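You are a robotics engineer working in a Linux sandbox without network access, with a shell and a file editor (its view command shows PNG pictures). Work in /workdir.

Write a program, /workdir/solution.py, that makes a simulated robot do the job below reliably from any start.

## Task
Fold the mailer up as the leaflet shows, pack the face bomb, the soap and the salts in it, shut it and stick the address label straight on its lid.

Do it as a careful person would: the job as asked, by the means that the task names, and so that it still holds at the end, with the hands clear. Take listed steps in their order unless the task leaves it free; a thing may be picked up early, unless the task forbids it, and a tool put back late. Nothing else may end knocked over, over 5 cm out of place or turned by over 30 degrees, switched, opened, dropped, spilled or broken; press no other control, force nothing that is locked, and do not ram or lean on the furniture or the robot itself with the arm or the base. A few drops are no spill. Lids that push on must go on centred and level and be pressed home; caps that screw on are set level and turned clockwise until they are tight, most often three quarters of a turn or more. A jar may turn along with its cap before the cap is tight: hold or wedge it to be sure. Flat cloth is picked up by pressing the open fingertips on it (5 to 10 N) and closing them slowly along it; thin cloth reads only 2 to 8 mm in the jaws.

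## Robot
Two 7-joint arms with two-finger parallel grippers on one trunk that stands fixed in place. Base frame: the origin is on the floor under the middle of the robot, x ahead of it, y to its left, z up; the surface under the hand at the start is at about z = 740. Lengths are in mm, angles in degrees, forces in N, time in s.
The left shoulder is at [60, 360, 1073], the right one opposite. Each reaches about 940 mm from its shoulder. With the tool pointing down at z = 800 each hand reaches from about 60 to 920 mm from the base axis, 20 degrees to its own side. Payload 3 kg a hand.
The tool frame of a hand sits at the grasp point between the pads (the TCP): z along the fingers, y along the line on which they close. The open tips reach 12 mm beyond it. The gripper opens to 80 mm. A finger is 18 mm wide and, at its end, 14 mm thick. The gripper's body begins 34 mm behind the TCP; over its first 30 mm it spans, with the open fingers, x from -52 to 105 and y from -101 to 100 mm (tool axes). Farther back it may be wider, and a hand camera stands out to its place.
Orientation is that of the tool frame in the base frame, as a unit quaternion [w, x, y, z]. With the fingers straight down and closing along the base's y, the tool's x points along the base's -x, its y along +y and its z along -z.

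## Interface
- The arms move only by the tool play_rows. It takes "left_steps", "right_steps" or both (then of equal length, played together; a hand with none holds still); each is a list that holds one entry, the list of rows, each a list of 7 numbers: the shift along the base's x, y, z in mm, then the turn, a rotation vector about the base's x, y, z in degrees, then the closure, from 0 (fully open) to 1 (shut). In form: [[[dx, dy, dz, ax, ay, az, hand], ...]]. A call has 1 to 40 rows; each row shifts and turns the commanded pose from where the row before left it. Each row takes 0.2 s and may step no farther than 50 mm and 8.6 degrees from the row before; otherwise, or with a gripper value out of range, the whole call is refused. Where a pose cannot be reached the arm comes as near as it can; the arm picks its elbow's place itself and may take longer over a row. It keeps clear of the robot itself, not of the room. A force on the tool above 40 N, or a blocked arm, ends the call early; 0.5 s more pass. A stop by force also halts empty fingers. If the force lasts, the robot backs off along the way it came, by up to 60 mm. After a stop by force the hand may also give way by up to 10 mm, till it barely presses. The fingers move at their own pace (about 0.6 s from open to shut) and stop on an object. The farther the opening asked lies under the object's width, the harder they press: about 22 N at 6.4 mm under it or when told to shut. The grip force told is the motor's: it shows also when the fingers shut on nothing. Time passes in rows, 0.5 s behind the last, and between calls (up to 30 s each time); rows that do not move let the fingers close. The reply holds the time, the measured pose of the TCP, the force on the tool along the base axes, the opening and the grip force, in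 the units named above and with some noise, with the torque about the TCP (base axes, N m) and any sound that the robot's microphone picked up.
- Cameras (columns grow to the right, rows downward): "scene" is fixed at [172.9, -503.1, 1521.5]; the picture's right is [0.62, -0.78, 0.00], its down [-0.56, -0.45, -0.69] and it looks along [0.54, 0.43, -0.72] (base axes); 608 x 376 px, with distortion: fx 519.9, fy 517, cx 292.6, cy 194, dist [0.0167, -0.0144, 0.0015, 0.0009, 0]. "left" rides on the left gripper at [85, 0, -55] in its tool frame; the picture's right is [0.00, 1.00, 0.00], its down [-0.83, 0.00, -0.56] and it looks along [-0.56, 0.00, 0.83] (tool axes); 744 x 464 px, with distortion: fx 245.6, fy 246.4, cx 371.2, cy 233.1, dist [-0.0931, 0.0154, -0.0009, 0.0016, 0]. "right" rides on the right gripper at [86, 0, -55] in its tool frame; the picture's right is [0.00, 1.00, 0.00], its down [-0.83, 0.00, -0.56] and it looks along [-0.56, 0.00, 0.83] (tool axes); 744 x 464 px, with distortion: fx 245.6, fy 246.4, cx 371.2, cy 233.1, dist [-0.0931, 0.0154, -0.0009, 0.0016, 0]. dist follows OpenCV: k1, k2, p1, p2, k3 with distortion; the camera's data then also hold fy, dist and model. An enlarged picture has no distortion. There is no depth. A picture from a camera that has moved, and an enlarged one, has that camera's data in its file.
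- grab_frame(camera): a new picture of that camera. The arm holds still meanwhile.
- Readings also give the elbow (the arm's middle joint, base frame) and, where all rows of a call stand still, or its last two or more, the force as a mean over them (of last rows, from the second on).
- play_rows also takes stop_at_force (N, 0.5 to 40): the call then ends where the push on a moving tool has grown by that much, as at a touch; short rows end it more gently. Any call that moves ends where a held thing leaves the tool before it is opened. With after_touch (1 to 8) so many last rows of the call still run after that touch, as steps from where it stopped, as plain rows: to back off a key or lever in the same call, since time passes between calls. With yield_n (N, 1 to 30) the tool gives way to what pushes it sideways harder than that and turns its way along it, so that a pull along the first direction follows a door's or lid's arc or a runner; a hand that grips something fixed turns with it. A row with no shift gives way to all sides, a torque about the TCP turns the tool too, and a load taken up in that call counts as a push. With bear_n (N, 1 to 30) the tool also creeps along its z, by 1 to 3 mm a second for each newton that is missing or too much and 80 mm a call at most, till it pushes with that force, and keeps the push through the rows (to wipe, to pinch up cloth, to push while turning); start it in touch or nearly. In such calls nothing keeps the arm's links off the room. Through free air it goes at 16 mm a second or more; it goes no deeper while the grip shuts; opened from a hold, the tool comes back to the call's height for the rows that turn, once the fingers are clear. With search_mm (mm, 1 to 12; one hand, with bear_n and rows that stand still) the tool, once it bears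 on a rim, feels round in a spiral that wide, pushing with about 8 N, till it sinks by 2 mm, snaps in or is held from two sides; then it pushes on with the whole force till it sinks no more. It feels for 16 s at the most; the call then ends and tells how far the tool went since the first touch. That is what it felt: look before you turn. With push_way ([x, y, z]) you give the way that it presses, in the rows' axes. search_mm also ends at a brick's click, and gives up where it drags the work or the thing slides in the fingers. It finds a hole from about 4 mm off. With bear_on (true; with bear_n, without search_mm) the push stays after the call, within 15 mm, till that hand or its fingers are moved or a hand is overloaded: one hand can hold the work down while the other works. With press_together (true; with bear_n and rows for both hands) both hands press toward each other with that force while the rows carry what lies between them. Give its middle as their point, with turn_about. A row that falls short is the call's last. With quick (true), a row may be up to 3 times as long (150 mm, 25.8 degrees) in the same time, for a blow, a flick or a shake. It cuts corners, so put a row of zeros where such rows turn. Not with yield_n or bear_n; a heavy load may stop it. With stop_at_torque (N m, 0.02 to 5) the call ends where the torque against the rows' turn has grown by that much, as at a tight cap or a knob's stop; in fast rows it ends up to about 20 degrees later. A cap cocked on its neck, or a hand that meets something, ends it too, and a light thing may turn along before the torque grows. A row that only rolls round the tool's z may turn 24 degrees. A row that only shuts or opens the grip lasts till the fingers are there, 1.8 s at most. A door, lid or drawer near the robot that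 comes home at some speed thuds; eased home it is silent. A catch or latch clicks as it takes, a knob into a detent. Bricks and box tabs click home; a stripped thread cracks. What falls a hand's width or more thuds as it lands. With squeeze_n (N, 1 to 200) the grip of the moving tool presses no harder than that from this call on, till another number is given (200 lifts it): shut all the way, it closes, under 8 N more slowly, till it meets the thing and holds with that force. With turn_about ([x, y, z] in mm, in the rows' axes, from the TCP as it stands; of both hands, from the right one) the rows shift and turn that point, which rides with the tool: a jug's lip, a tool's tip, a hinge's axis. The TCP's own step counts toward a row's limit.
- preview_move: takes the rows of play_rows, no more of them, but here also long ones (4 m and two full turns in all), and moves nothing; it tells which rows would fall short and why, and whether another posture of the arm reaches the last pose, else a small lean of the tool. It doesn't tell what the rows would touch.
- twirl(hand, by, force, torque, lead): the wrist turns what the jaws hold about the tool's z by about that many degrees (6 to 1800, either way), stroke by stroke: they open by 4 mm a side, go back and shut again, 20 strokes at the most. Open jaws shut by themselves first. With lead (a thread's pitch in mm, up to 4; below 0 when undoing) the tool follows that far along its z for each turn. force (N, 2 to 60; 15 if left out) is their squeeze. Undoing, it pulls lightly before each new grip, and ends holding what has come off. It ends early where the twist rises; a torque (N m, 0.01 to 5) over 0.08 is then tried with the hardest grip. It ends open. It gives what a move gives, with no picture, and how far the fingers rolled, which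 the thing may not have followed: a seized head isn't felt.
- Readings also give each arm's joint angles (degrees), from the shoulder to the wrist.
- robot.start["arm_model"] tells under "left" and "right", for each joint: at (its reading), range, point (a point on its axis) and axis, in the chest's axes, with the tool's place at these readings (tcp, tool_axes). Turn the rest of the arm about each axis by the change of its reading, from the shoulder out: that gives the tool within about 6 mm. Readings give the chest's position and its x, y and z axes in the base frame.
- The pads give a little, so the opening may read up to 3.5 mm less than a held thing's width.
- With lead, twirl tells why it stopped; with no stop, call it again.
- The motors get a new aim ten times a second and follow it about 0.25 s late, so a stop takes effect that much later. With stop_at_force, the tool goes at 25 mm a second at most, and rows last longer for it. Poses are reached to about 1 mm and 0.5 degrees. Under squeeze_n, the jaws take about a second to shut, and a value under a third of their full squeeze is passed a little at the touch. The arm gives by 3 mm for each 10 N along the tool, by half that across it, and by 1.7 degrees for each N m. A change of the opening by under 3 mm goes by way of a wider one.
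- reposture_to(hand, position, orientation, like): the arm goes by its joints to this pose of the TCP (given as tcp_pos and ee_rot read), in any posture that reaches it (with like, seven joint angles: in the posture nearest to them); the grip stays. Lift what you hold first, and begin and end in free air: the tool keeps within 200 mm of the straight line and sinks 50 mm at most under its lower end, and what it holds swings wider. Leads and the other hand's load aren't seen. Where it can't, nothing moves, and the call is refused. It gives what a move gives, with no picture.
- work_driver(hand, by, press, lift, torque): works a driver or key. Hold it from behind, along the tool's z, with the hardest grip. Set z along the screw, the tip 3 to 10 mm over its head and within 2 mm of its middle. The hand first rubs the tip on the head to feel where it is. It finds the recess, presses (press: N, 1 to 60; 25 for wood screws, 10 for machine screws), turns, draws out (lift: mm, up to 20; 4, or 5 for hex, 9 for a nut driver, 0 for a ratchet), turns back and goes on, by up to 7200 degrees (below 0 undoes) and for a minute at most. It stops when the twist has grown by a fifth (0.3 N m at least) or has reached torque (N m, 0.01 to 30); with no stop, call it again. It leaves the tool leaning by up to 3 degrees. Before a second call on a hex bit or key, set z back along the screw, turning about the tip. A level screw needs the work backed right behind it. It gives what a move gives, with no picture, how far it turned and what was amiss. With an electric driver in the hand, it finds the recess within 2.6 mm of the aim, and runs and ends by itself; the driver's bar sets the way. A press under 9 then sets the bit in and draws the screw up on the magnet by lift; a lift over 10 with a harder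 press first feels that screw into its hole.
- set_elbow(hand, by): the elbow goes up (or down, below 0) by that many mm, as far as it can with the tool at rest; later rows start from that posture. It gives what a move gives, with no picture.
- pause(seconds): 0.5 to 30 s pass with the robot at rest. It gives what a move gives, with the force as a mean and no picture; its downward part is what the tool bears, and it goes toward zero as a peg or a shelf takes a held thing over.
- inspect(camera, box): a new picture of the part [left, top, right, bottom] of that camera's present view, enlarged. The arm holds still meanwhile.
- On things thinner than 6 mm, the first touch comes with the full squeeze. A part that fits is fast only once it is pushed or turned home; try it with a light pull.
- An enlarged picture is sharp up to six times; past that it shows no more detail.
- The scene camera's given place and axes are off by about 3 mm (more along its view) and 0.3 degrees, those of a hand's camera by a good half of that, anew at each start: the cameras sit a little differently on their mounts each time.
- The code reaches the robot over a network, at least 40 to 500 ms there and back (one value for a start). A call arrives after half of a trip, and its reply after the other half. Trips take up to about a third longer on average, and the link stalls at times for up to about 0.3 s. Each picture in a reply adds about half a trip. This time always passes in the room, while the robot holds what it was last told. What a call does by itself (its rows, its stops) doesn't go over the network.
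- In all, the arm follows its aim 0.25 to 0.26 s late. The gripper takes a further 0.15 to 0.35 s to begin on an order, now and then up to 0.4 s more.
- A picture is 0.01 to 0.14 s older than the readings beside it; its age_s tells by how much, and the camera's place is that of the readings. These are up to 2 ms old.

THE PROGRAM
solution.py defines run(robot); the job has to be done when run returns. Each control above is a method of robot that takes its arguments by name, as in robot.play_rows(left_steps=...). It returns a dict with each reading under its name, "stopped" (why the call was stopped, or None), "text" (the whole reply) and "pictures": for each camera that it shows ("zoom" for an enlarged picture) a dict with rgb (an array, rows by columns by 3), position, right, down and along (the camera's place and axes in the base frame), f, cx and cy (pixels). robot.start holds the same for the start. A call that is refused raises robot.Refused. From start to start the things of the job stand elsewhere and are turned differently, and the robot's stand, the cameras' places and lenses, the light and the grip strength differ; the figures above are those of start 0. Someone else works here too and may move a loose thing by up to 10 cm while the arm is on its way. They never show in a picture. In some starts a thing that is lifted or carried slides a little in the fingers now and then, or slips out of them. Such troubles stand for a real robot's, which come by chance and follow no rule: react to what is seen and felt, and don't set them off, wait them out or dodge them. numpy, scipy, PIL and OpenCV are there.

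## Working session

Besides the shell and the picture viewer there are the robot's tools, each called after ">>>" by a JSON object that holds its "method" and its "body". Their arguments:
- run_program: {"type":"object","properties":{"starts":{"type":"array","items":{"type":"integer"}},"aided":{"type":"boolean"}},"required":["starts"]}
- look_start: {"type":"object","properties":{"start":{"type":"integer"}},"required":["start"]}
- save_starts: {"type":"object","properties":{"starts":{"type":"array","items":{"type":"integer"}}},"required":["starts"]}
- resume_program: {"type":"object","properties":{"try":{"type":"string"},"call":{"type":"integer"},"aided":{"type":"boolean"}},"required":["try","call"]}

Start 0 reads:
clock: 0.0
left_tcp_pos: [478.7, 211.9, 1046.6]
left_ee_rot: [0.0, 0.0, 1.0, 0.0]
left_force: [0.3, -0.9, -1.2]
left_torque: [0.0, -0.01, -0.03]
left_width: 79.9
left_finger_force: 0.0
left_joint angles: [10.2, -16.3, 9.0, 140.0, 3.0, 56.1, 17.2]
left_elbow: [47.9, 348.5, 1399.4]
right_tcp_pos: [555.6, -177.1, 1066.5]
right_ee_rot: [0.0, 0.0, 1.0, 0.0]
right_force: [-0.4, -0.1, 0.1]
right_torque: [-0.01, 0.01, 0.01]
right_width: 79.8
right_finger_force: 0.0
right_joint angles: [14.4, -3.0, 5.7, 122.8, 0.3, 60.2, 20.0]
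right_elbow: [120.6, -337.2, 1391.5]
chest position: [-0.0, 0.1, 1072.9]
chest axes: [[1.0, 0.0004, 0.0], [-0.0004, 1.0, 0.0], [0.0, 0.0, 1.0]]
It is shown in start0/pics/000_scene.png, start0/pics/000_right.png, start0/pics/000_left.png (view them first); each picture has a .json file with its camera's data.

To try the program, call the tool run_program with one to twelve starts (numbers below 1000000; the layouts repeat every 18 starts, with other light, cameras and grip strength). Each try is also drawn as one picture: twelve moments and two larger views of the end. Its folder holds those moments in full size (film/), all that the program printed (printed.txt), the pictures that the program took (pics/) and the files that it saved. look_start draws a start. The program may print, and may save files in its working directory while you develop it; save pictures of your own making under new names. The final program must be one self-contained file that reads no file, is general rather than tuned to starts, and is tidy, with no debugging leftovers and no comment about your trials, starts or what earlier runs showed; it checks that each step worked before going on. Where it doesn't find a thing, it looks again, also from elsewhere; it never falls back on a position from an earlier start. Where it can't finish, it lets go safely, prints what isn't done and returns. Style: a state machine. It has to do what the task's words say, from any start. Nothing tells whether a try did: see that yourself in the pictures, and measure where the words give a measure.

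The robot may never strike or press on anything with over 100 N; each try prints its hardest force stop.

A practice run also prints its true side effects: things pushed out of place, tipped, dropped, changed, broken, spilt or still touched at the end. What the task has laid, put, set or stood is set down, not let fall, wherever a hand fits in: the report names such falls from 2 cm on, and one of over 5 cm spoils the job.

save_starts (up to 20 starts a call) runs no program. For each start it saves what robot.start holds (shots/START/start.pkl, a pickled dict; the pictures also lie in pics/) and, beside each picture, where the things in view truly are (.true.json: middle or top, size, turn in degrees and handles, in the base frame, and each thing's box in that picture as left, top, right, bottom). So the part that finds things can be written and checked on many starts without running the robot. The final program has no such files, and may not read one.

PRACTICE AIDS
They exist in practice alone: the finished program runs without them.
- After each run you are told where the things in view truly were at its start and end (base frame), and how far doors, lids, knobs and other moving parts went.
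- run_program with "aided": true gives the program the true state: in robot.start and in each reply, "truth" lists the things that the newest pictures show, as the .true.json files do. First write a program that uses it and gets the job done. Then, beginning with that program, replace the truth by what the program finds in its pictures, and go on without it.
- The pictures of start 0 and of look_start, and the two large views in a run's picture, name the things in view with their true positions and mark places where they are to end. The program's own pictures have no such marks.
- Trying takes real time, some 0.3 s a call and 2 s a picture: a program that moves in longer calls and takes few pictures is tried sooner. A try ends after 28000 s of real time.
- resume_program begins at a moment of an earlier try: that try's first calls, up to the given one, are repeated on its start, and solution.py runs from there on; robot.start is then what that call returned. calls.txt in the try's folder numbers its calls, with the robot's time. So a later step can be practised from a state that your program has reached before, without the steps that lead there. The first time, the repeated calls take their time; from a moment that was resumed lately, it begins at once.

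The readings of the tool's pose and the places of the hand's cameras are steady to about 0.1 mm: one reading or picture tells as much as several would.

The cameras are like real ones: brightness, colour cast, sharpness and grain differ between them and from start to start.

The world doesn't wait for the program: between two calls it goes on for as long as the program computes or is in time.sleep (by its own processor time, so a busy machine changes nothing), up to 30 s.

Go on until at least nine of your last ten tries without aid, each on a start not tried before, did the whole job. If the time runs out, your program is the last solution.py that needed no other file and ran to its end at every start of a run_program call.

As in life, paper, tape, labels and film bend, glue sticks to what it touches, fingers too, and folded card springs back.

```bash
cd /workdir && ls -laR . | head -50 && cat start0/pics/*.json && nproc && free -g
```

```text
.:
total 16
drwxr-xr-x  4 agent agent 4096 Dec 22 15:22 .
drwxr-xr-x 22 root  root  4096 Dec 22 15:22 ..
drwxr-xr-x  2 agent agent 4096 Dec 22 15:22 pics
drwxr-xr-x  3 agent agent 4096 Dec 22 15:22 start0

./pics:
total 8
drwxr-xr-x 2 agent agent 4096 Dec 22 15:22 .
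drwxr-xr-x 4 agent agent 4096 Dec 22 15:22 ..

./start0:
total 12
drwxr-xr-x 3 agent agent 4096 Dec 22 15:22 .
drwxr-xr-x 4 agent agent 4096 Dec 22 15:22 ..
drwxr-xr-x 2 agent agent 4096 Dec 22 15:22 pics

./start0/pics:
total 1192
drwxr-xr-x 2 agent agent   4096 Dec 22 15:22 .
drwxr-xr-x 3 agent agent   4096 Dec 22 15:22 ..
-rw-r--r-- 1 agent agent    272 Jan  1  1970 000_left.json
-rw-r--r-- 1 agent agent 427269 Jan  1  1970 000_left.png
-rw-r--r-- 1 agent agent    272 Jan  1  1970 000_right.json
-rw-r--r-- 1 agent agent 441910 Jan  1  1970 000_right.png
-rw-r--r-- 1 agent agent    273 Jan  1  1970 000_scene.json
-rw-r--r-- 1 agent agent 323760 Jan  1  1970 000_scene.png
{"position": [392.6, 211.1, 1101.4], "right": [-0.0015, 1.0, 0.0013], "down": [0.8279, 0.0005, 0.5609], "along": [0.5609, 0.0019, -0.8279], "f": 245.6, "cx": 371.2, "cy": 233.1, "fy": 246.4, "dist": [-0.0931, 0.0154, -0.0009, 0.0016, 0], "model": "radial", "age_s": 0.047}{"position": [470.0, -177.0, 1122.0], "right": [-0.0013, 1.0, 0.001], "down": [0.8277, 0.0005, 0.5611], "along": [0.5611, 0.0015, -0.8277], "f": 245.6, "cx": 371.2, "cy": 233.1, "fy": 246.4, "dist": [-0.0931, 0.0154, -0.0009, 0.0016, 0], "model": "radial", "age_s": 0.025}{"position": [172.9, -503.1, 1521.5], "right": [0.623, -0.7822, 0.0], "down": [-0.5627, -0.4481, -0.6947], "along": [0.5434, 0.4328, -0.7193], "f": 519.9, "cx": 292.6, "cy": 194.0, "fy": 517.0, "dist": [0.0167, -0.0144, 0.0015, 0.0009, 0], "model": "radial", "age_s": 0.08}2
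               total        used        free      shared  buff/cache   available
Mem:               3           0           3           0           0           3
Swap:              0           0           0
```

View /workdir/start0/pics/000_scene.png

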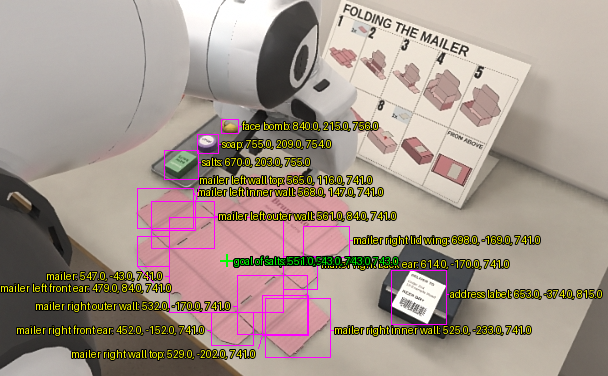

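View /workdir/start0/pics/000_right.png

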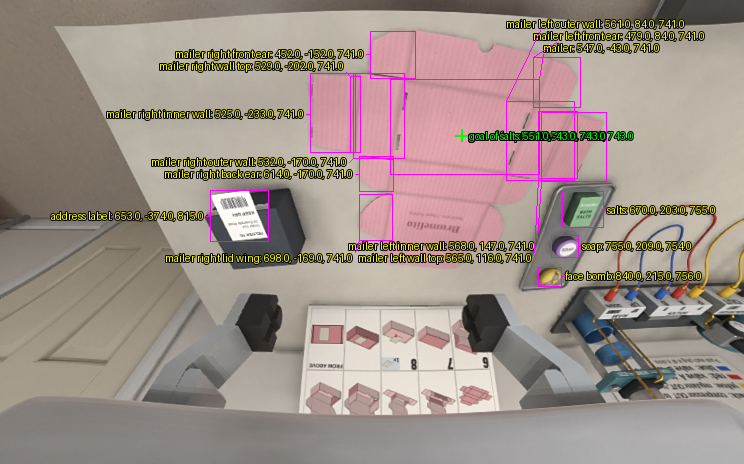

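View /workdir/start0/pics/000_left.png

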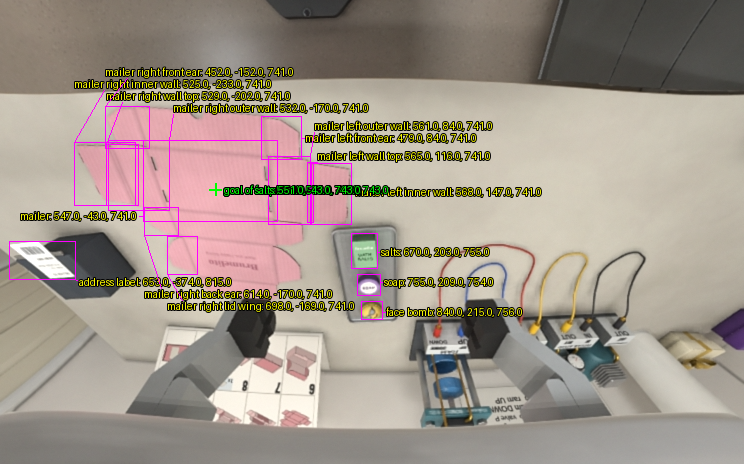

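>>> {"method": "save_starts", "body": {"starts": [0,1,2,3,4,5,6,7,8,9,10,11,12,13,14,15,16,17]}}

```text
shots/0: start.pkl, pics/000_scene.true.json, pics/000_right.true.json, pics/000_left.true.json
shots/1: start.pkl, pics/000_scene.true.json, pics/000_right.true.json, pics/000_left.true.json
shots/2: start.pkl, pics/000_scene.true.json, pics/000_right.true.json, pics/000_left.true.json
shots/3: start.pkl, pics/000_scene.true.json, pics/000_right.true.json, pics/000_left.true.json
shots/4: start.pkl, pics/000_scene.true.json, pics/000_right.true.json, pics/000_left.true.json
shots/5: start.pkl, pics/000_scene.true.json, pics/000_right.true.json, pics/000_left.true.json
shots/6: start.pkl, pics/000_scene.true.json, pics/000_right.true.json, pics/000_left.true.json
shots/7: start.pkl, pics/000_scene.true.json, pics/000_right.true.json, pics/000_left.true.json
shots/8: start.pkl, pics/000_scene.true.json, pics/000_right.true.json, pics/000_left.true.json
shots/9: start.pkl, pics/000_scene.true.json, pics/000_right.true.json, pics/000_left.true.json
shots/10: start.pkl, pics/000_scene.true.json, pics/000_right.true.json, pics/000_left.true.json
shots/11: start.pkl, pics/000_scene.true.json, pics/000_right.true.json, pics/000_left.true.json
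shots/12: start.pkl, pics/000_scene.true.json, pics/000_right.true.json, pics/000_left.true.json
shots/13: start.pkl, pics/000_scene.true.json, pics/000_right.true.json, pics/000_left.true.json
shots/14: start.pkl, pics/000_scene.true.json, pics/000_right.true.json, pics/000_left.true.json
shots/15: start.pkl, pics/000_scene.true.json, pics/000_right.true.json, pics/000_left.true.json
shots/16: start.pkl, pics/000_scene.true.json, pics/000_right.true.json, pics/000_left.true.json
shots/17: start.pkl, pics/000_scene.true.json, pics/000_right.true.json, pics/000_left.true.json
```

>>> {"method": "look_start", "body": {"start": 1}}

```text
clock: 0.0
left_tcp_pos: [496.4, 434.4, 1074.5]
left_ee_rot: [0.0, 0.0, 1.0, 0.0]
left_force: [0.0, -0.2, 0.0]
left_torque: [0.0, -0.02, 0.03]
left_width: 79.8
left_finger_force: 0.0
left_joint angles: [-11.2, -18.1, 1.4, 137.6, 0.5, 60.5, -10.1]
left_elbow: [38.6, 354.9, 1398.2]
right_tcp_pos: [590.9, -41.4, 1081.1]
right_ee_rot: [0.0, 0.0, 1.0, 0.0]
right_force: [0.2, -0.3, -0.5]
right_torque: [0.0, 0.02, -0.03]
right_width: 79.9
right_finger_force: 0.0
right_joint angles: [26.0, 12.0, 5.4, 101.5, -1.2, 66.6, 31.7]
right_elbow: [187.3, -288.3, 1364.4]
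chest position: [0.1, -0.1, 1073.0]
chest axes: [[1.0, 0.0004, 0.0], [-0.0004, 1.0, 0.0], [0.0, 0.0, 1.0]]
pictures: runs/002_start1/pics/000_scene.png, runs/002_start1/pics/000_right.png, runs/002_start1/pics/000_left.png
```

```bash
cd /workdir && ls -R shots/0 && cat shots/0/pics/000_right.true.json | python3 -m json.tool --compact | head -c 12000; echo; python3 -c "
import pickle
d=pickle.load(open('shots/0/start.pkl','rb'))
for k,v in d.items():
    if k=='pictures':
        for c,p in v.items(): print(c,{kk:(vv if kk!='rgb' else vv.shape) for kk,vv in p.items()})
    else: print(k,v)
"
```

```text
shots/0:
pics
start.pkl

shots/0/pics:
000_left.json
000_left.png
000_left.true.json
000_right.json
000_right.png
000_right.true.json
000_scene.json
000_scene.png
000_scene.true.json
{"time_s":0.0,"things":[{"name":"mailer","centre":[547.0,-43.0,741.0],"size":[196.0,108.0,3.0],"yaw":-97.0,"tilt":0,"foot_top_z":[740.0,743.0],"box":[390,79,539,174]},{"name":"face bomb","centre":[840.0,215.0,756.0],"size":[46.0,46.0,23.0],"yaw":36.0,"tilt":0,"foot_top_z":[744.0,767.0],"box":[538,267,561,286]},{"name":"mailer inside","top":[551.0,-43.0,743.0],"size":[152.0,81.0],"yaw":-97.0},{"name":"soap","centre":[755.0,209.0,754.0],"size":[44.0,44.0,20.0],"yaw":94.0,"tilt":0,"foot_top_z":[744.0,764.0],"box":[551,235,578,257]},{"name":"salts","centre":[670.0,203.0,755.0],"size":[40.0,60.0,22.0],"yaw":94.0,"tilt":0,"foot_top_z":[744.0,766.0],"box":[562,191,603,227]},{"name":"address label","centre":[653.0,-374.0,815.0],"size":[60.0,80.0,0.0],"yaw":-83.0,"tilt":0,"foot_top_z":[814.0,816.0],"box":[210,190,268,241]},{"name":"mailer left inner wall","centre":[568.0,147.0,741.0],"handles":[[571.0,168.0,741.0]],"moves":"turns","axis":[0.99,-0.11,0.0],"pivot":[565.0,119.0,741.0],"now":0.0,"shut_open":[90.0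,0.0],"box":[541,112,606,181]},{"name":"mailer right outer wall","centre":[532.0,-170.0,741.0],"moves":"turns","axis":[-0.99,0.11,0.0],"pivot":[536.0,-141.0,741.0],"now":-0.0,"shut_open":[90.0,0.0],"box":[353,73,404,158]},{"name":"mailer right wall top","centre":[529.0,-202.0,741.0],"moves":"turns","axis":[-0.99,0.11,0.0],"pivot":[529.0,-198.0,741.0],"now":0.0,"shut_open":[90.0,0.0],"box":[350,76,360,152]},{"name":"mailer right back ear","centre":[614.0,-170.0,741.0],"handles":[[608.0,-188.0,741.0]],"moves":"turns","axis":[-0.99,0.11,0.0],"pivot":[619.0,-147.0,741.0],"now":0.0,"shut_open":[90.0,0.0],"box":[359,156,393,191]},{"name":"mailer left front ear","centre":[479.0,84.0,741.0],"handles":[[485.0,102.0,741.0]],"moves":"turns","axis":[0.99,-0.11,0.0],"pivot":[474.0,61.0,741.0],"now":-0.0,"shut_open":[90.0,0.0],"box":[533,57,580,107]},{"name":"mailer right inner wall","centre":[525.0,-233.0,741.0],"handles":[[523.0,-254.0,741.0]],"moves":"turns","axis":[-0.99,0.11,0.0],"pivot":[528.0,-205.0,741.0],"now":0.0,"shut_open":[90.0,0.0],"box":[310,73,355,152]},{"name":"mailer left wall top","centre":[565.0,116.0,741.0],"moves":"turns","axis":[0.99,-0.11,0.0],"pivot":[564.0,112.0,741.0],"now":0.0,"shut_open":[90.0,0.0],"box":[538,111,577,178]},{"name":"mailer left outer wall","centre":[561.0,84.0,741.0],"moves":"turns","axis":[0.99,-0.11,0.0],"pivot":[558.0,55.0,741.0],"now":-0.0,"shut_open":[90.0,0.0],"box":[506,101,574,180]},{"name":"mailer right front ear","centre":[452.0,-152.0,741.0],"handles":[[454.0,-170.0,741.0]],"moves":"turns","axis":[-0.99,0.11,0.0],"pivot":[453.0,-128.0,741.0],"now":-0.0,"shut_open":[90.0,0.0],"box":[370,31,415,78]},{"name":"mailer right lid wing","centre":[698.0,-169.0,741.0],"handles":[[707.0,-190.0,741.0]],"moves":"turns","axis":[-0.99,0.11,0.0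],"pivot":[699.0,-148.0,741.0],"now":0.0,"shut_open":[90.0,0.0],"box":[359,194,392,240]}]}

stopped None
text clock: 0.0
left_tcp_pos: [478.7, 211.9, 1046.6]
left_ee_rot: [0.0, 0.0, 1.0, 0.0]
left_force: [0.3, -0.9, -1.2]
left_torque: [0.0, -0.01, -0.03]
left_width: 79.9
left_finger_force: 0.0
left_joint angles: [10.2, -16.3, 9.0, 140.0, 3.0, 56.1, 17.2]
left_elbow: [47.9, 348.5, 1399.4]
right_tcp_pos: [555.6, -177.1, 1066.5]
right_ee_rot: [0.0, 0.0, 1.0, 0.0]
right_force: [-0.4, -0.1, 0.1]
right_torque: [-0.01, 0.01, 0.01]
right_width: 79.8
right_finger_force: 0.0
right_joint angles: [14.4, -3.0, 5.7, 122.8, 0.3, 60.2, 20.0]
right_elbow: [120.6, -337.2, 1391.5]
chest position: [-0.0, 0.1, 1072.9]
chest axes: [[1.0, 0.0004, 0.0], [-0.0004, 1.0, 0.0], [0.0, 0.0, 1.0]]
clock 0.0
left_tcp_pos [478.7, 211.9, 1046.6]
left_ee_rot [0.0, 0.0, 1.0, 0.0]
left_force [0.3, -0.9, -1.2]
left_torque [0.0, -0.01, -0.03]
left_width 79.9
left_finger_force 0.0
left_joint angles [10.2, -16.3, 9.0, 140.0, 3.0, 56.1, 17.2]
left_elbow [47.9, 348.5, 1399.4]
right_tcp_pos [555.6, -177.1, 1066.5]
right_ee_rot [0.0, 0.0, 1.0, 0.0]
right_force [-0.4, -0.1, 0.1]
right_torque [-0.01, 0.01, 0.01]
right_width 79.8
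right_finger_force 0.0
right_joint angles [14.4, -3.0, 5.7, 122.8, 0.3, 60.2, 20.0]
right_elbow [120.6, -337.2, 1391.5]
chest position [-0.0, 0.1, 1072.9]
chest axes [[1.0, 0.0004, 0.0], [-0.0004, 1.0, 0.0], [0.0, 0.0, 1.0]]
scene {'position': array([ 172.9, -503.1, 1521.5]), 'right': array([ 0.623 , -0.7822,  0.    ]), 'down': array([-0.5627, -0.4481, -0.6947]), 'along': array([ 0.5434,  0.4328, -0.7193]), 'f': 519.9, 'cx': 292.6, 'cy': 194.0, 'fy': 517.0, 'dist': array([ 0.0167, -0.0144,  0.0015,  0.0009,  0.    ]), 'model': 'radial', 'age_s': 0.08, 'rgb': (376, 608, 3)}
right {'position': array([ 470., -177., 1122.]), 'right': array([-0.0013,  1.    ,  0.001 ]), 'down': array([8.277e-01, 5.000e-04, 5.611e-01]), 'along': array([ 0.5611,  0.0015, -0.8277]), 'f': 245.6, 'cx': 371.2, 'cy': 233.1, 'fy': 246.4, 'dist': array([-0.0931,  0.0154, -0.0009,  0.0016,  0.    ]), 'model': 'radial', 'age_s': 0.025, 'rgb': (464, 744, 3)}
left {'position': array([ 392.6,  211.1, 1101.4]), 'right': array([-0.0015,  1.    ,  0.0013]), 'down': array([8.279e-01, 5.000e-04, 5.609e-01]), 'along': array([ 0.5609,  0.0019, -0.8279]), 'f': 245.6, 'cx': 371.2, 'cy': 233.1, 'fy': 246.4, 'dist': array([-0.0931,  0.0154, -0.0009,  0.0016,  0.    ]), 'model': 'radial', 'age_s': 0.047, 'rgb': (464, 744, 3)}
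arm_model {'left': {'at': [10.22, -16.32, 8.97, 140.03, 3.02, 56.15, 17.17], 'range': [[-164.0, 164.0], [-99.0, 99.0], [-164.0, 164.0], [6.0, 174.0], [-164.0, 164.0], [-33.0, 179.0], [-209.0, 119.0]], 'point': [[60.0, 360.0, 0.0], [60.0, 360.0, 0.0], [-27.4, 375.8, 303.3], [47.3, 349.2, 326.2], [394.6, 237.5, 180.6], [394.6, 237.5, 180.6], [478.6, 211.6, 73.6]], 'axis': [[0.0, 0.0, -1.0], [0.1774, 0.9841, 0.0], [0.2765, -0.0498, -0.9597], [0.3225, 0.9456, 0.0438], [-0.7934, 0.2448, 0.5573], [0.2948, 0.9555, 0.0001], [0.0002, -0.0001, 1.0]], 'slides': [False, False, False, False, False, False, False], 'tcp': [478.6, 211.6, -26.4], 'tool_axes': [[-1.0, -0.0004, 0.0002], [-0.0004, 1.0, 0.0001], [-0.0002, 0.0001, -1.0]]}, 'right': {'at': [14.44, -3.0, 5.72, 122.82, 0.34, 60.16, 19.97], 'range': [[-164.0, 164.0], [-99.0, 99.0], [-164.0, 164.0], [6.0, 174.0], [-164.0, 164.0], [-33.0, 179.0], [-209.0, 119.0]], 'point': [[60.0, -360.0, 0.0], [60.0, -360.0, 0.0], [44.0, -364.1, 315.6], [121.3, -335.7, 319.9], [472.8, -207.4, 200.4], [472.8, -207.4, 200.4], [555.5, -177.3, 93.4]], 'axis': [[0.0, 0.0, 1.0], [-0.2494, 0.9684, 0.0], [-0.0507, -0.013, 0.9986], [-0.3446, 0.9388, -0.0052], [0.8152, 0.2964, -0.4975], [-0.3418, 0.9398, -0.0001], [0.0, 0.0, -1.0]], 'slides': [False, False, False, False, False, False, False], 'tcp': [555.5, -177.3, -6.6], 'tool_axes': [[-1.0, -0.0003, 0.0], [-0.0003, 1.0, 0.0], [0.0, 0.0, -1.0]]}}
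```

View /workdir/runs/002_start1/pics/000_scene.png

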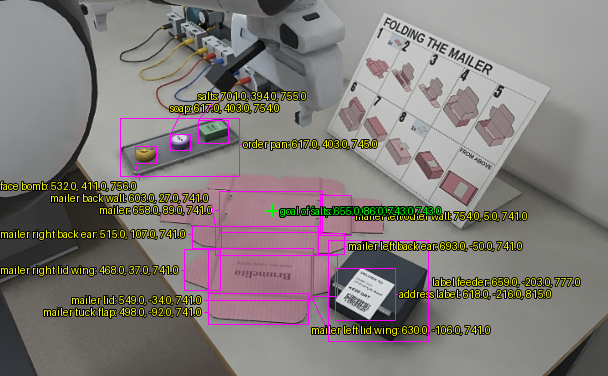

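```bash
cd /workdir && cat > /tmp/lay.py <<'E'
import json,pickle
import numpy as np
for s in range(18):
    T={}
    for c in ['scene','left','right']:
        for t in json.load(open(f'shots/{s}/pics/000_{c}.true.json'))['things']:
            T[t['name']]=t
    d=pickle.load(open(f'shots/{s}/start.pkl','rb'))
    print('==',s,d['left_tcp_pos'],d['right_tcp_pos'],d['chest position'],d['pictures']['scene']['position'])
    for n,t in T.items():
        if 'moves' not in t: print('   ',n,t.get('centre',t.get('top')),t.get('size'),t.get('yaw'),t.get('foot_top_z'))
    if s in(0,1,2):
        for n,t in sorted(T.items()):
            if 'moves' in t: print('      ',n,t['centre'],t.get('handles'),t['axis'],t['pivot'],t['shut_open'])
E
python3 /tmp/lay.py
python3 - <<'E'
import pickle,numpy as np
from PIL import Image
ims=[pickle.load(open(f'/workdir/shots/{s}/start.pkl','rb'))['pictures']['scene']['rgb'] for s in range(18)]
for k in range(2):
    a=np.vstack([np.hstack(ims[k*9+i*3:k*9+i*3+3]) for i in range(3)])
    Image.fromarray(a).save(f'/workdir/pics/scenes{k}.png')
E
```

```text
== 0 [478.7, 211.9, 1046.6] [555.6, -177.1, 1066.5] [-0.0, 0.1, 1072.9] [ 172.9 -503.1 1521.5]
    mailer [547.0, -43.0, 741.0] [196.0, 108.0, 3.0] -97.0 [740.0, 743.0]
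    face bomb [840.0, 215.0, 756.0] [46.0, 46.0, 23.0] 36.0 [744.0, 767.0]
    mailer inside [551.0, -43.0, 743.0] [152.0, 81.0] -97.0 None
    soap [755.0, 209.0, 754.0] [44.0, 44.0, 20.0] 94.0 [744.0, 764.0]
    salts [670.0, 203.0, 755.0] [40.0, 60.0, 22.0] 94.0 [744.0, 766.0]
    address label [653.0, -374.0, 815.0] [60.0, 80.0, 0.0] -83.0 [814.0, 816.0]
       mailer left front ear [479.0, 84.0, 741.0] [[485.0, 102.0, 741.0]] [0.99, -0.11, 0.0] [474.0, 61.0, 741.0] [90.0, 0.0]
       mailer left inner wall [568.0, 147.0, 741.0] [[571.0, 168.0, 741.0]] [0.99, -0.11, 0.0] [565.0, 119.0, 741.0] [90.0, 0.0]
       mailer left outer wall [561.0, 84.0, 741.0] None [0.99, -0.11, 0.0] [558.0, 55.0, 741.0] [90.0, 0.0]
       mailer left wall top [565.0, 116.0, 741.0] None [0.99, -0.11, 0.0] [564.0, 112.0, 741.0] [90.0, 0.0]
       mailer right back ear [614.0, -170.0, 741.0] [[608.0, -188.0, 741.0]] [-0.99, 0.11, 0.0] [619.0, -147.0, 741.0] [90.0, 0.0]
       mailer right front ear [452.0, -152.0, 741.0] [[454.0, -170.0, 741.0]] [-0.99, 0.11, 0.0] [453.0, -128.0, 741.0] [90.0, 0.0]
       mailer right inner wall [525.0, -233.0, 741.0] [[523.0, -254.0, 741.0]] [-0.99, 0.11, 0.0] [528.0, -205.0, 741.0] [90.0, 0.0]
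       mailer right lid wing [698.0, -169.0, 741.0] [[707.0, -190.0, 741.0]] [-0.99, 0.11, 0.0] [699.0, -148.0, 741.0] [90.0, 0.0]
       mailer right outer wall [532.0, -170.0, 741.0] None [-0.99, 0.11, 0.0] [536.0, -141.0, 741.0] [90.0, 0.0]
       mailer right wall top [529.0, -202.0, 741.0] None [-0.99, 0.11, 0.0] [529.0, -198.0, 741.0] [90.0, 0.0]
== 1 [496.4, 434.4, 1074.5] [590.9, -41.4, 1081.1] [0.1, -0.1, 1073.0] [ 221.3 -548.8 1450.7]
    mailer [658.0, 89.0, 741.0] [196.0, 108.0, 3.0] 139.0 [740.0, 743.0]
    face bomb [532.0, 411.0, 756.0] [46.0, 46.0, 23.0] -154.0 [744.0, 767.0]
    mailer inside [655.0, 86.0, 743.0] [152.0, 81.0] 139.0 None
    soap [617.0, 403.0, 754.0] [44.0, 44.0, 20.0] -96.0 [744.0, 764.0]
    salts [701.0, 394.0, 755.0] [40.0, 60.0, 22.0] -96.0 [744.0, 766.0]
    address label [618.0, -216.0, 815.0] [60.0, 80.0, 0.0] -73.0 [814.0, 816.0]
    label feeder [659.0, -203.0, 777.0] [120.0, 118.0, 75.0] -73.0 [740.0, 815.0]
    order pan [617.0, 403.0, 745.0] [115.0, 260.0, 11.0] -96.0 [740.0, 751.0]
       mailer back wall [603.0, 27.0, 741.0] None [-0.75, 0.66, 0.0] [622.0, 49.0, 741.0] [90.0, 0.0]
       mailer left back ear [693.0, -50.0, 741.0] [[709.0, -59.0, 741.0]] [-0.66, -0.75, 0.0] [674.0, -36.0, 741.0] [90.0, 0.0]
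       mailer left lid wing [630.0, -106.0, 741.0] [[638.0, -127.0, 741.0]] [-0.66, -0.75, 0.0] [616.0, -90.0, 741.0] [90.0, 0.0]
       mailer left outer wall [754.0, 5.0, 741.0] None [-0.66, -0.75, 0.0] [732.0, 24.0, 741.0] [90.0, 0.0]
       mailer lid [549.0, -34.0, 741.0] None [-0.75, 0.66, 0.0] [584.0, 5.0, 741.0] [90.0, 0.0]
       mailer right back ear [515.0, 107.0, 741.0] [[504.0, 122.0, 741.0]] [0.66, 0.75, 0.0] [531.0, 89.0, 741.0] [90.0, 0.0]
       mailer right lid wing [468.0, 37.0, 741.0] [[446.0, 42.0, 741.0]] [0.66, 0.75, 0.0] [485.0, 25.0, 741.0] [90.0, 0.0]
       mailer tuck flap [498.0, -92.0, 741.0] [[486.0, -105.0, 741.0]] [-0.75, 0.66, 0.0] [515.0, -73.0, 741.0] [90.0, 0.0]
== 2 [545.4, 196.6, 1029.7] [576.4, -311.4, 1013.4] [0.1, -0.0, 1072.9] [  31.2  846.3 1546.7]
    mailer [587.0, -70.0, 741.0] [196.0, 108.0, 3.0] -89.0 [740.0, 743.0]
    face bomb [751.0, 298.0, 756.0] [46.0, 46.0, 23.0] 121.0 [744.0, 767.0]
    mailer inside [591.0, -70.0, 743.0] [152.0, 81.0] -89.0 None
    soap [749.0, 213.0, 754.0] [44.0, 44.0, 20.0] 179.0 [744.0, 764.0]
    salts [747.0, 128.0, 755.0] [40.0, 60.0, 22.0] 179.0 [744.0, 766.0]
    address label [622.0, -423.0, 815.0] [60.0, 80.0, 0.0] -57.0 [814.0, 816.0]
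    label feeder [658.0, -400.0, 777.0] [120.0, 118.0, 75.0] -57.0 [740.0, 815.0]
       mailer left front ear [502.0, 46.0, 741.0] [[506.0, 64.0, 741.0]] [1.0, 0.03, 0.0] [501.0, 22.0, 741.0] [90.0, 0.0]
       mailer left inner wall [582.0, 121.0, 741.0] [[582.0, 142.0, 741.0]] [1.0, 0.03, 0.0] [583.0, 93.0, 741.0] [90.0, 0.0]
       mailer left outer wall [584.0, 57.0, 741.0] None [1.0, 0.03, 0.0] [585.0, 28.0, 741.0] [90.0, 0.0]
       mailer left wall top [583.0, 89.0, 741.0] None [1.0, 0.03, 0.0] [583.0, 86.0, 741.0] [90.0, 0.0]
       mailer right back ear [672.0, -187.0, 741.0] [[668.0, -205.0, 741.0]] [-1.0, -0.03, 0.0] [673.0, -163.0, 741.0] [90.0, 0.0]
       mailer right front ear [509.0, -191.0, 741.0] [[513.0, -209.0, 741.0]] [-1.0, -0.03, 0.0] [506.0, -168.0, 741.0] [90.0, 0.0]
       mailer right inner wall [592.0, -262.0, 741.0] [[593.0, -283.0, 741.0]] [-1.0, -0.03, 0.0] [591.0, -234.0, 741.0] [90.0, 0.0]
       mailer right outer wall [590.0, -198.0, 741.0] None [-1.0, -0.03, 0.0] [590.0, -169.0, 741.0] [90.0, 0.0]
       mailer right wall top [591.0, -230.0, 741.0] None [-1.0, -0.03, 0.0] [591.0, -227.0, 741.0] [90.0, 0.0]
== 3 [588.1, 308.2, 1009.0] [609.4, -151.3, 1014.6] [0.0, 0.0, 1073.2] [  148.4 -1022.5  2173.1]
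    mailer [588.0, -59.0, 741.0] [196.0, 108.0, 3.0] -57.0 [740.0, 743.0]
    face bomb [619.0, 423.0, 756.0] [46.0, 46.0, 23.0] 99.0 [744.0, 767.0]
    mailer inside [591.0, -57.0, 743.0] [152.0, 81.0] -57.0 None
    soap [586.0, 345.0, 754.0] [44.0, 44.0, 20.0] 157.0 [744.0, 764.0]
    salts [552.0, 267.0, 755.0] [40.0, 60.0, 22.0] 157.0 [744.0, 766.0]
    address label [654.0, -380.0, 815.0] [60.0, 80.0, 0.0] -117.0 [814.0, 816.0]
    order pan [586.0, 345.0, 745.0] [115.0, 260.0, 11.0] 157.0 [740.0, 751.0]
== 4 [608.2, 319.2, 987.6] [540.7, -204.5, 1026.9] [0.0, 0.0, 1073.1] [ 201.1 -973.2 1640.3]
    mailer [578.0, -73.0, 741.0] [196.0, 108.0, 3.0] -105.0 [740.0, 743.0]
    face bomb [866.0, 281.0, 756.0] [46.0, 46.0, 23.0] 34.0 [744.0, 767.0]
    mailer inside [581.0, -74.0, 743.0] [152.0, 81.0] -105.0 None
    soap [781.0, 278.0, 754.0] [44.0, 44.0, 20.0] 92.0 [744.0, 764.0]
    salts [696.0, 275.0, 755.0] [40.0, 60.0, 22.0] 92.0 [744.0, 766.0]
    address label [679.0, -375.0, 815.0] [60.0, 80.0, 0.0] -57.0 [814.0, 816.0]
    order pan [781.0, 278.0, 745.0] [115.0, 260.0, 11.0] 92.0 [740.0, 751.0]
== 5 [491.7, 238.7, 1074.1] [509.4, -223.2, 1065.0] [-0.1, 0.1, 1073.0] [ 534.8  435.5 1633. ]
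    mailer [599.0, -133.0, 741.0] [196.0, 108.0, 3.0] -102.0 [740.0, 743.0]
    face bomb [751.0, 243.0, 756.0] [46.0, 46.0, 23.0] 43.0 [744.0, 767.0]
    mailer inside [603.0, -134.0, 743.0] [152.0, 81.0] -102.0 None
    soap [667.0, 227.0, 754.0] [44.0, 44.0, 20.0] 101.0 [744.0, 764.0]
    salts [584.0, 211.0, 755.0] [40.0, 60.0, 22.0] 101.0 [744.0, 766.0]
    address label [693.0, -411.0, 815.0] [60.0, 80.0, 0.0] -75.0 [814.0, 816.0]
    order pan [667.0, 227.0, 745.0] [115.0, 260.0, 11.0] 101.0 [740.0, 751.0]
== 6 [543.9, 244.4, 1038.7] [612.3, -284.0, 1037.5] [-0.0, -0.0, 1073.0] [  44.8 -768.5 1451.9]
    mailer [495.0, -125.0, 741.0] [196.0, 108.0, 3.0] -81.0 [740.0, 743.0]
    face bomb [431.0, 201.0, 756.0] [46.0, 46.0, 23.0] -147.0 [744.0, 767.0]
    mailer inside [499.0, -125.0, 743.0] [152.0, 81.0] -81.0 None
    soap [516.0, 202.0, 754.0] [44.0, 44.0, 20.0] -90.0 [744.0, 764.0]
    salts [601.0, 203.0, 755.0] [40.0, 60.0, 22.0] -89.0 [744.0, 766.0]
    address label [633.0, -490.0, 815.0] [60.0, 80.0, 0.0] -119.0 [814.0, 816.0]
    order pan [516.0, 202.0, 745.0] [115.0, 260.0, 11.0] -89.0 [740.0, 751.0]
    label feeder [671.0, -511.0, 777.0] [120.0, 118.0, 75.0] -119.0 [740.0, 815.0]
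== 7 [512.8, 191.9, 1022.3] [567.2, -222.8, 981.1] [-0.0, -0.1, 1073.0] [ 256.9 -921.  1835.3]
    mailer [611.0, -170.0, 741.0] [196.0, 108.0, 3.0] -7.0 [740.0, 743.0]
    face bomb [647.0, 221.0, 756.0] [46.0, 46.0, 23.0] 21.0 [744.0, 767.0]
    mailer inside [612.0, -166.0, 743.0] [152.0, 81.0] -7.0 None
    soap [564.0, 238.0, 754.0] [44.0, 44.0, 20.0] 79.0 [744.0, 764.0]
    salts [481.0, 254.0, 755.0] [40.0, 60.0, 22.0] 79.0 [744.0, 766.0]
    address label [517.0, -415.0, 815.0] [60.0, 80.0, 0.0] -63.0 [814.0, 816.0]
    label feeder [556.0, -395.0, 777.0] [120.0, 118.0, 75.0] -63.0 [740.0, 815.0]
    order pan [564.0, 238.0, 745.0] [115.0, 260.0, 11.0] 79.0 [740.0, 751.0]
== 8 [440.3, 297.8, 1073.8] [545.7, -19.9, 1078.2] [0.2, 0.0, 1073.1] [  213.7 -1008.9  1539. ]
    mailer [567.0, 38.0, 741.0] [196.0, 108.0, 3.0] -93.0 [740.0, 743.0]
    face bomb [444.0, 461.0, 756.0] [46.0, 46.0, 23.0] 155.0 [744.0, 767.0]
    mailer inside [571.0, 37.0, 743.0] [152.0, 81.0] -93.0 None
    soap [490.0, 389.0, 754.0] [44.0, 44.0, 20.0] -147.0 [744.0, 764.0]
    salts [536.0, 318.0, 755.0] [40.0, 60.0, 22.0] -147.0 [744.0, 766.0]
    address label [574.0, -268.0, 815.0] [60.0, 80.0, 0.0] -117.0 [814.0, 816.0]
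    order pan [490.0, 389.0, 745.0] [115.0, 260.0, 11.0] -147.0 [740.0, 751.0]
== 9 [583.6, 383.2, 1077.5] [544.4, -33.4, 1011.0] [0.1, 0.2, 1073.0] [ 199.6 -729.7 1400.9]
    mailer [499.0, 41.0, 741.0] [196.0, 108.0, 3.0] -56.0 [740.0, 743.0]
    face bomb [522.0, 294.0, 756.0] [46.0, 46.0, 23.0] -40.0 [744.0, 767.0]
    mailer inside [503.0, 43.0, 743.0] [152.0, 81.0] -56.0 None
    soap [496.0, 374.0, 754.0] [44.0, 44.0, 20.0] 18.0 [744.0, 764.0]
    salts [470.0, 455.0, 755.0] [40.0, 60.0, 22.0] 18.0 [744.0, 766.0]
    address label [594.0, -341.0, 815.0] [60.0, 80.0, 0.0] -125.0 [814.0, 816.0]
== 10 [538.5, 311.6, 980.6] [497.6, -183.8, 996.1] [-0.1, 0.1, 1072.8] [ 266.3  -91.3 1747.3]
    mailer [537.0, -73.0, 741.0] [196.0, 108.0, 3.0] -106.0 [740.0, 743.0]
    face bomb [715.0, 305.0, 756.0] [46.0, 46.0, 23.0] 40.0 [744.0, 767.0]
    mailer inside [541.0, -74.0, 743.0] [152.0, 81.0] -106.0 None
    soap [631.0, 293.0, 754.0] [44.0, 44.0, 20.0] 98.0 [744.0, 764.0]
    salts [547.0, 281.0, 755.0] [40.0, 60.0, 22.0] 98.0 [744.0, 766.0]
    address label [576.0, -341.0, 815.0] [60.0, 80.0, 0.0] -57.0 [814.0, 816.0]
    order pan [631.0, 293.0, 745.0] [115.0, 260.0, 11.0] 98.0 [740.0, 751.0]
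    label feeder [612.0, -318.0, 777.0] [120.0, 118.0, 75.0] -57.0 [740.0, 815.0]
== 11 [405.3, 424.6, 1062.1] [481.3, -61.2, 985.6] [-0.2, -0.1, 1072.9] [ 395.3  704.1 1707.2]
    mailer [700.0, 146.0, 741.0] [196.0, 108.0, 3.0] 109.0 [740.0, 743.0]
    face bomb [480.0, 522.0, 756.0] [46.0, 46.0, 23.0] 134.0 [744.0, 767.0]
    mailer inside [697.0, 145.0, 743.0] [152.0, 81.0] 109.0 None
    soap [498.0, 439.0, 754.0] [44.0, 44.0, 20.0] -168.0 [744.0, 764.0]
    salts [516.0, 356.0, 755.0] [40.0, 60.0, 22.0] -168.0 [744.0, 766.0]
    address label [626.0, -299.0, 815.0] [60.0, 80.0, 0.0] -86.0 [814.0, 816.0]
    order pan [498.0, 439.0, 745.0] [115.0, 260.0, 11.0] -168.0 [740.0, 751.0]
    label feeder [668.0, -296.0, 777.0] [120.0, 118.0, 75.0] -86.0 [740.0, 815.0]
== 12 [593.0, 319.2, 1073.2] [537.8, -248.3, 1026.8] [-0.0, -0.0, 1072.9] [  52.4  570.6 1383.8]
    mailer [636.0, -55.0, 741.0] [196.0, 108.0, 3.0] -176.0 [740.0, 743.0]
    face bomb [535.0, 331.0, 756.0] [46.0, 46.0, 23.0] 130.0 [744.0, 767.0]
    mailer inside [636.0, -59.0, 743.0] [152.0, 81.0] -176.0 None
    soap [547.0, 247.0, 754.0] [44.0, 44.0, 20.0] -172.0 [744.0, 764.0]
    salts [560.0, 163.0, 755.0] [40.0, 60.0, 22.0] -172.0 [744.0, 766.0]
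    address label [655.0, -390.0, 815.0] [60.0, 80.0, 0.0] -110.0 [814.0, 816.0]
    label feeder [695.0, -404.0, 777.0] [120.0, 118.0, 75.0] -110.0 [740.0, 815.0]
    order pan [547.0, 247.0, 745.0] [115.0, 260.0, 11.0] -172.0 [740.0, 751.0]
== 13 [598.8, 189.9, 998.2] [593.4, -352.8, 1000.8] [0.1, 0.1, 1073.0] [ -371.9 -1742.5  2087.8]
    mailer [521.0, -144.0, 741.0] [196.0, 108.0, 3.0] -61.0 [740.0, 743.0]
    face bomb [479.0, 166.0, 756.0] [46.0, 46.0, 23.0] -75.0 [744.0, 767.0]
    mailer inside [525.0, -142.0, 743.0] [152.0, 81.0] -61.0 None
    soap [503.0, 248.0, 754.0] [44.0, 44.0, 20.0] -17.0 [744.0, 764.0]
    salts [527.0, 329.0, 755.0] [40.0, 60.0, 22.0] -17.0 [744.0, 766.0]
    address label [539.0, -499.0, 815.0] [60.0, 80.0, 0.0] -55.0 [814.0, 816.0]
    label feeder [575.0, -475.0, 777.0] [120.0, 118.0, 75.0] -55.0 [740.0, 815.0]
    order pan [503.0, 248.0, 745.0] [115.0, 260.0, 11.0] -17.0 [740.0, 751.0]
    red hose plug [821.0, 310.0, 785.0] [15.0, 15.0, 50.0] -90.0 [777.0, 793.0]
== 14 [492.8, 229.8, 1081.2] [626.6, -292.0, 1063.5] [0.1, -0.0, 1073.0] [ 204.9  672.1 1443.7]
    mailer [690.0, -65.0, 741.0] [196.0, 108.0, 3.0] 91.0 [740.0, 743.0]
    face bomb [635.0, 222.0, 756.0] [46.0, 46.0, 23.0] -29.0 [744.0, 767.0]
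    mailer inside [686.0, -65.0, 743.0] [152.0, 81.0] 91.0 None
    soap [594.0, 296.0, 754.0] [44.0, 44.0, 20.0] 29.0 [744.0, 764.0]
    salts [553.0, 371.0, 755.0] [40.0, 60.0, 22.0] 29.0 [744.0, 766.0]
    address label [636.0, -426.0, 815.0] [60.0, 80.0, 0.0] -115.0 [814.0, 816.0]
    label feeder [675.0, -445.0, 777.0] [120.0, 118.0, 75.0] -115.0 [740.0, 815.0]
    order pan [594.0, 296.0, 745.0] [115.0, 260.0, 11.0] 29.0 [740.0, 751.0]
== 15 [582.3, 362.3, 1049.2] [481.0, -66.2, 1046.4] [0.1, -0.1, 1073.0] [ 397.5 -537.5 1682.9]
    mailer [611.0, 29.0, 741.0] [196.0, 108.0, 3.0] 151.0 [740.0, 743.0]
    face bomb [425.0, 352.0, 756.0] [46.0, 46.0, 23.0] -163.0 [744.0, 767.0]
    mailer inside [609.0, 25.0, 743.0] [152.0, 81.0] 151.0 None
    soap [507.0, 329.0, 754.0] [44.0, 44.0, 20.0] -105.0 [744.0, 764.0]
    salts [589.0, 307.0, 755.0] [40.0, 60.0, 22.0] -105.0 [744.0, 766.0]
    address label [565.0, -329.0, 815.0] [60.0, 80.0, 0.0] -121.0 [814.0, 816.0]
    order pan [507.0, 329.0, 745.0] [115.0, 260.0, 11.0] -105.0 [740.0, 751.0]
== 16 [333.0, 678.9, 982.6] [641.4, -249.7, 1035.4] [0.1, -0.0, 1073.2] [ 205.5  729.8 1701.1]
    mailer [684.0, 9.0, 741.0] [196.0, 108.0, 3.0] 92.0 [740.0, 743.0]
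    face bomb [809.0, 278.0, 756.0] [46.0, 46.0, 23.0] 23.0 [744.0, 767.0]
    mailer inside [680.0, 9.0, 743.0] [152.0, 81.0] 92.0 None
    soap [725.0, 290.0, 754.0] [44.0, 44.0, 20.0] 81.0 [744.0, 764.0]
    salts [641.0, 303.0, 755.0] [40.0, 60.0, 22.0] 81.0 [744.0, 766.0]
    address label [626.0, -350.0, 815.0] [60.0, 80.0, 0.0] -111.0 [814.0, 816.0]
    label feeder [666.0, -365.0, 777.0] [120.0, 118.0, 75.0] -111.0 [740.0, 815.0]
== 17 [512.4, 224.9, 1075.2] [526.8, -182.5, 987.2] [-0.1, -0.0, 1073.1] [  -5.  -961.8 1683.3]
    mailer [548.0, -18.0, 741.0] [196.0, 108.0, 3.0] -97.0 [740.0, 743.0]
    face bomb [472.0, 265.0, 756.0] [46.0, 46.0, 23.0] -139.0 [744.0, 767.0]
    mailer inside [552.0, -18.0, 743.0] [152.0, 81.0] -97.0 None
    soap [556.0, 278.0, 754.0] [44.0, 44.0, 20.0] -81.0 [744.0, 764.0]
    salts [640.0, 292.0, 755.0] [40.0, 60.0, 22.0] -81.0 [744.0, 766.0]
    address label [600.0, -459.0, 815.0] [60.0, 80.0, 0.0] -70.0 [814.0, 816.0]
    order pan [556.0, 278.0, 745.0] [115.0, 260.0, 11.0] -81.0 [740.0, 751.0]
```

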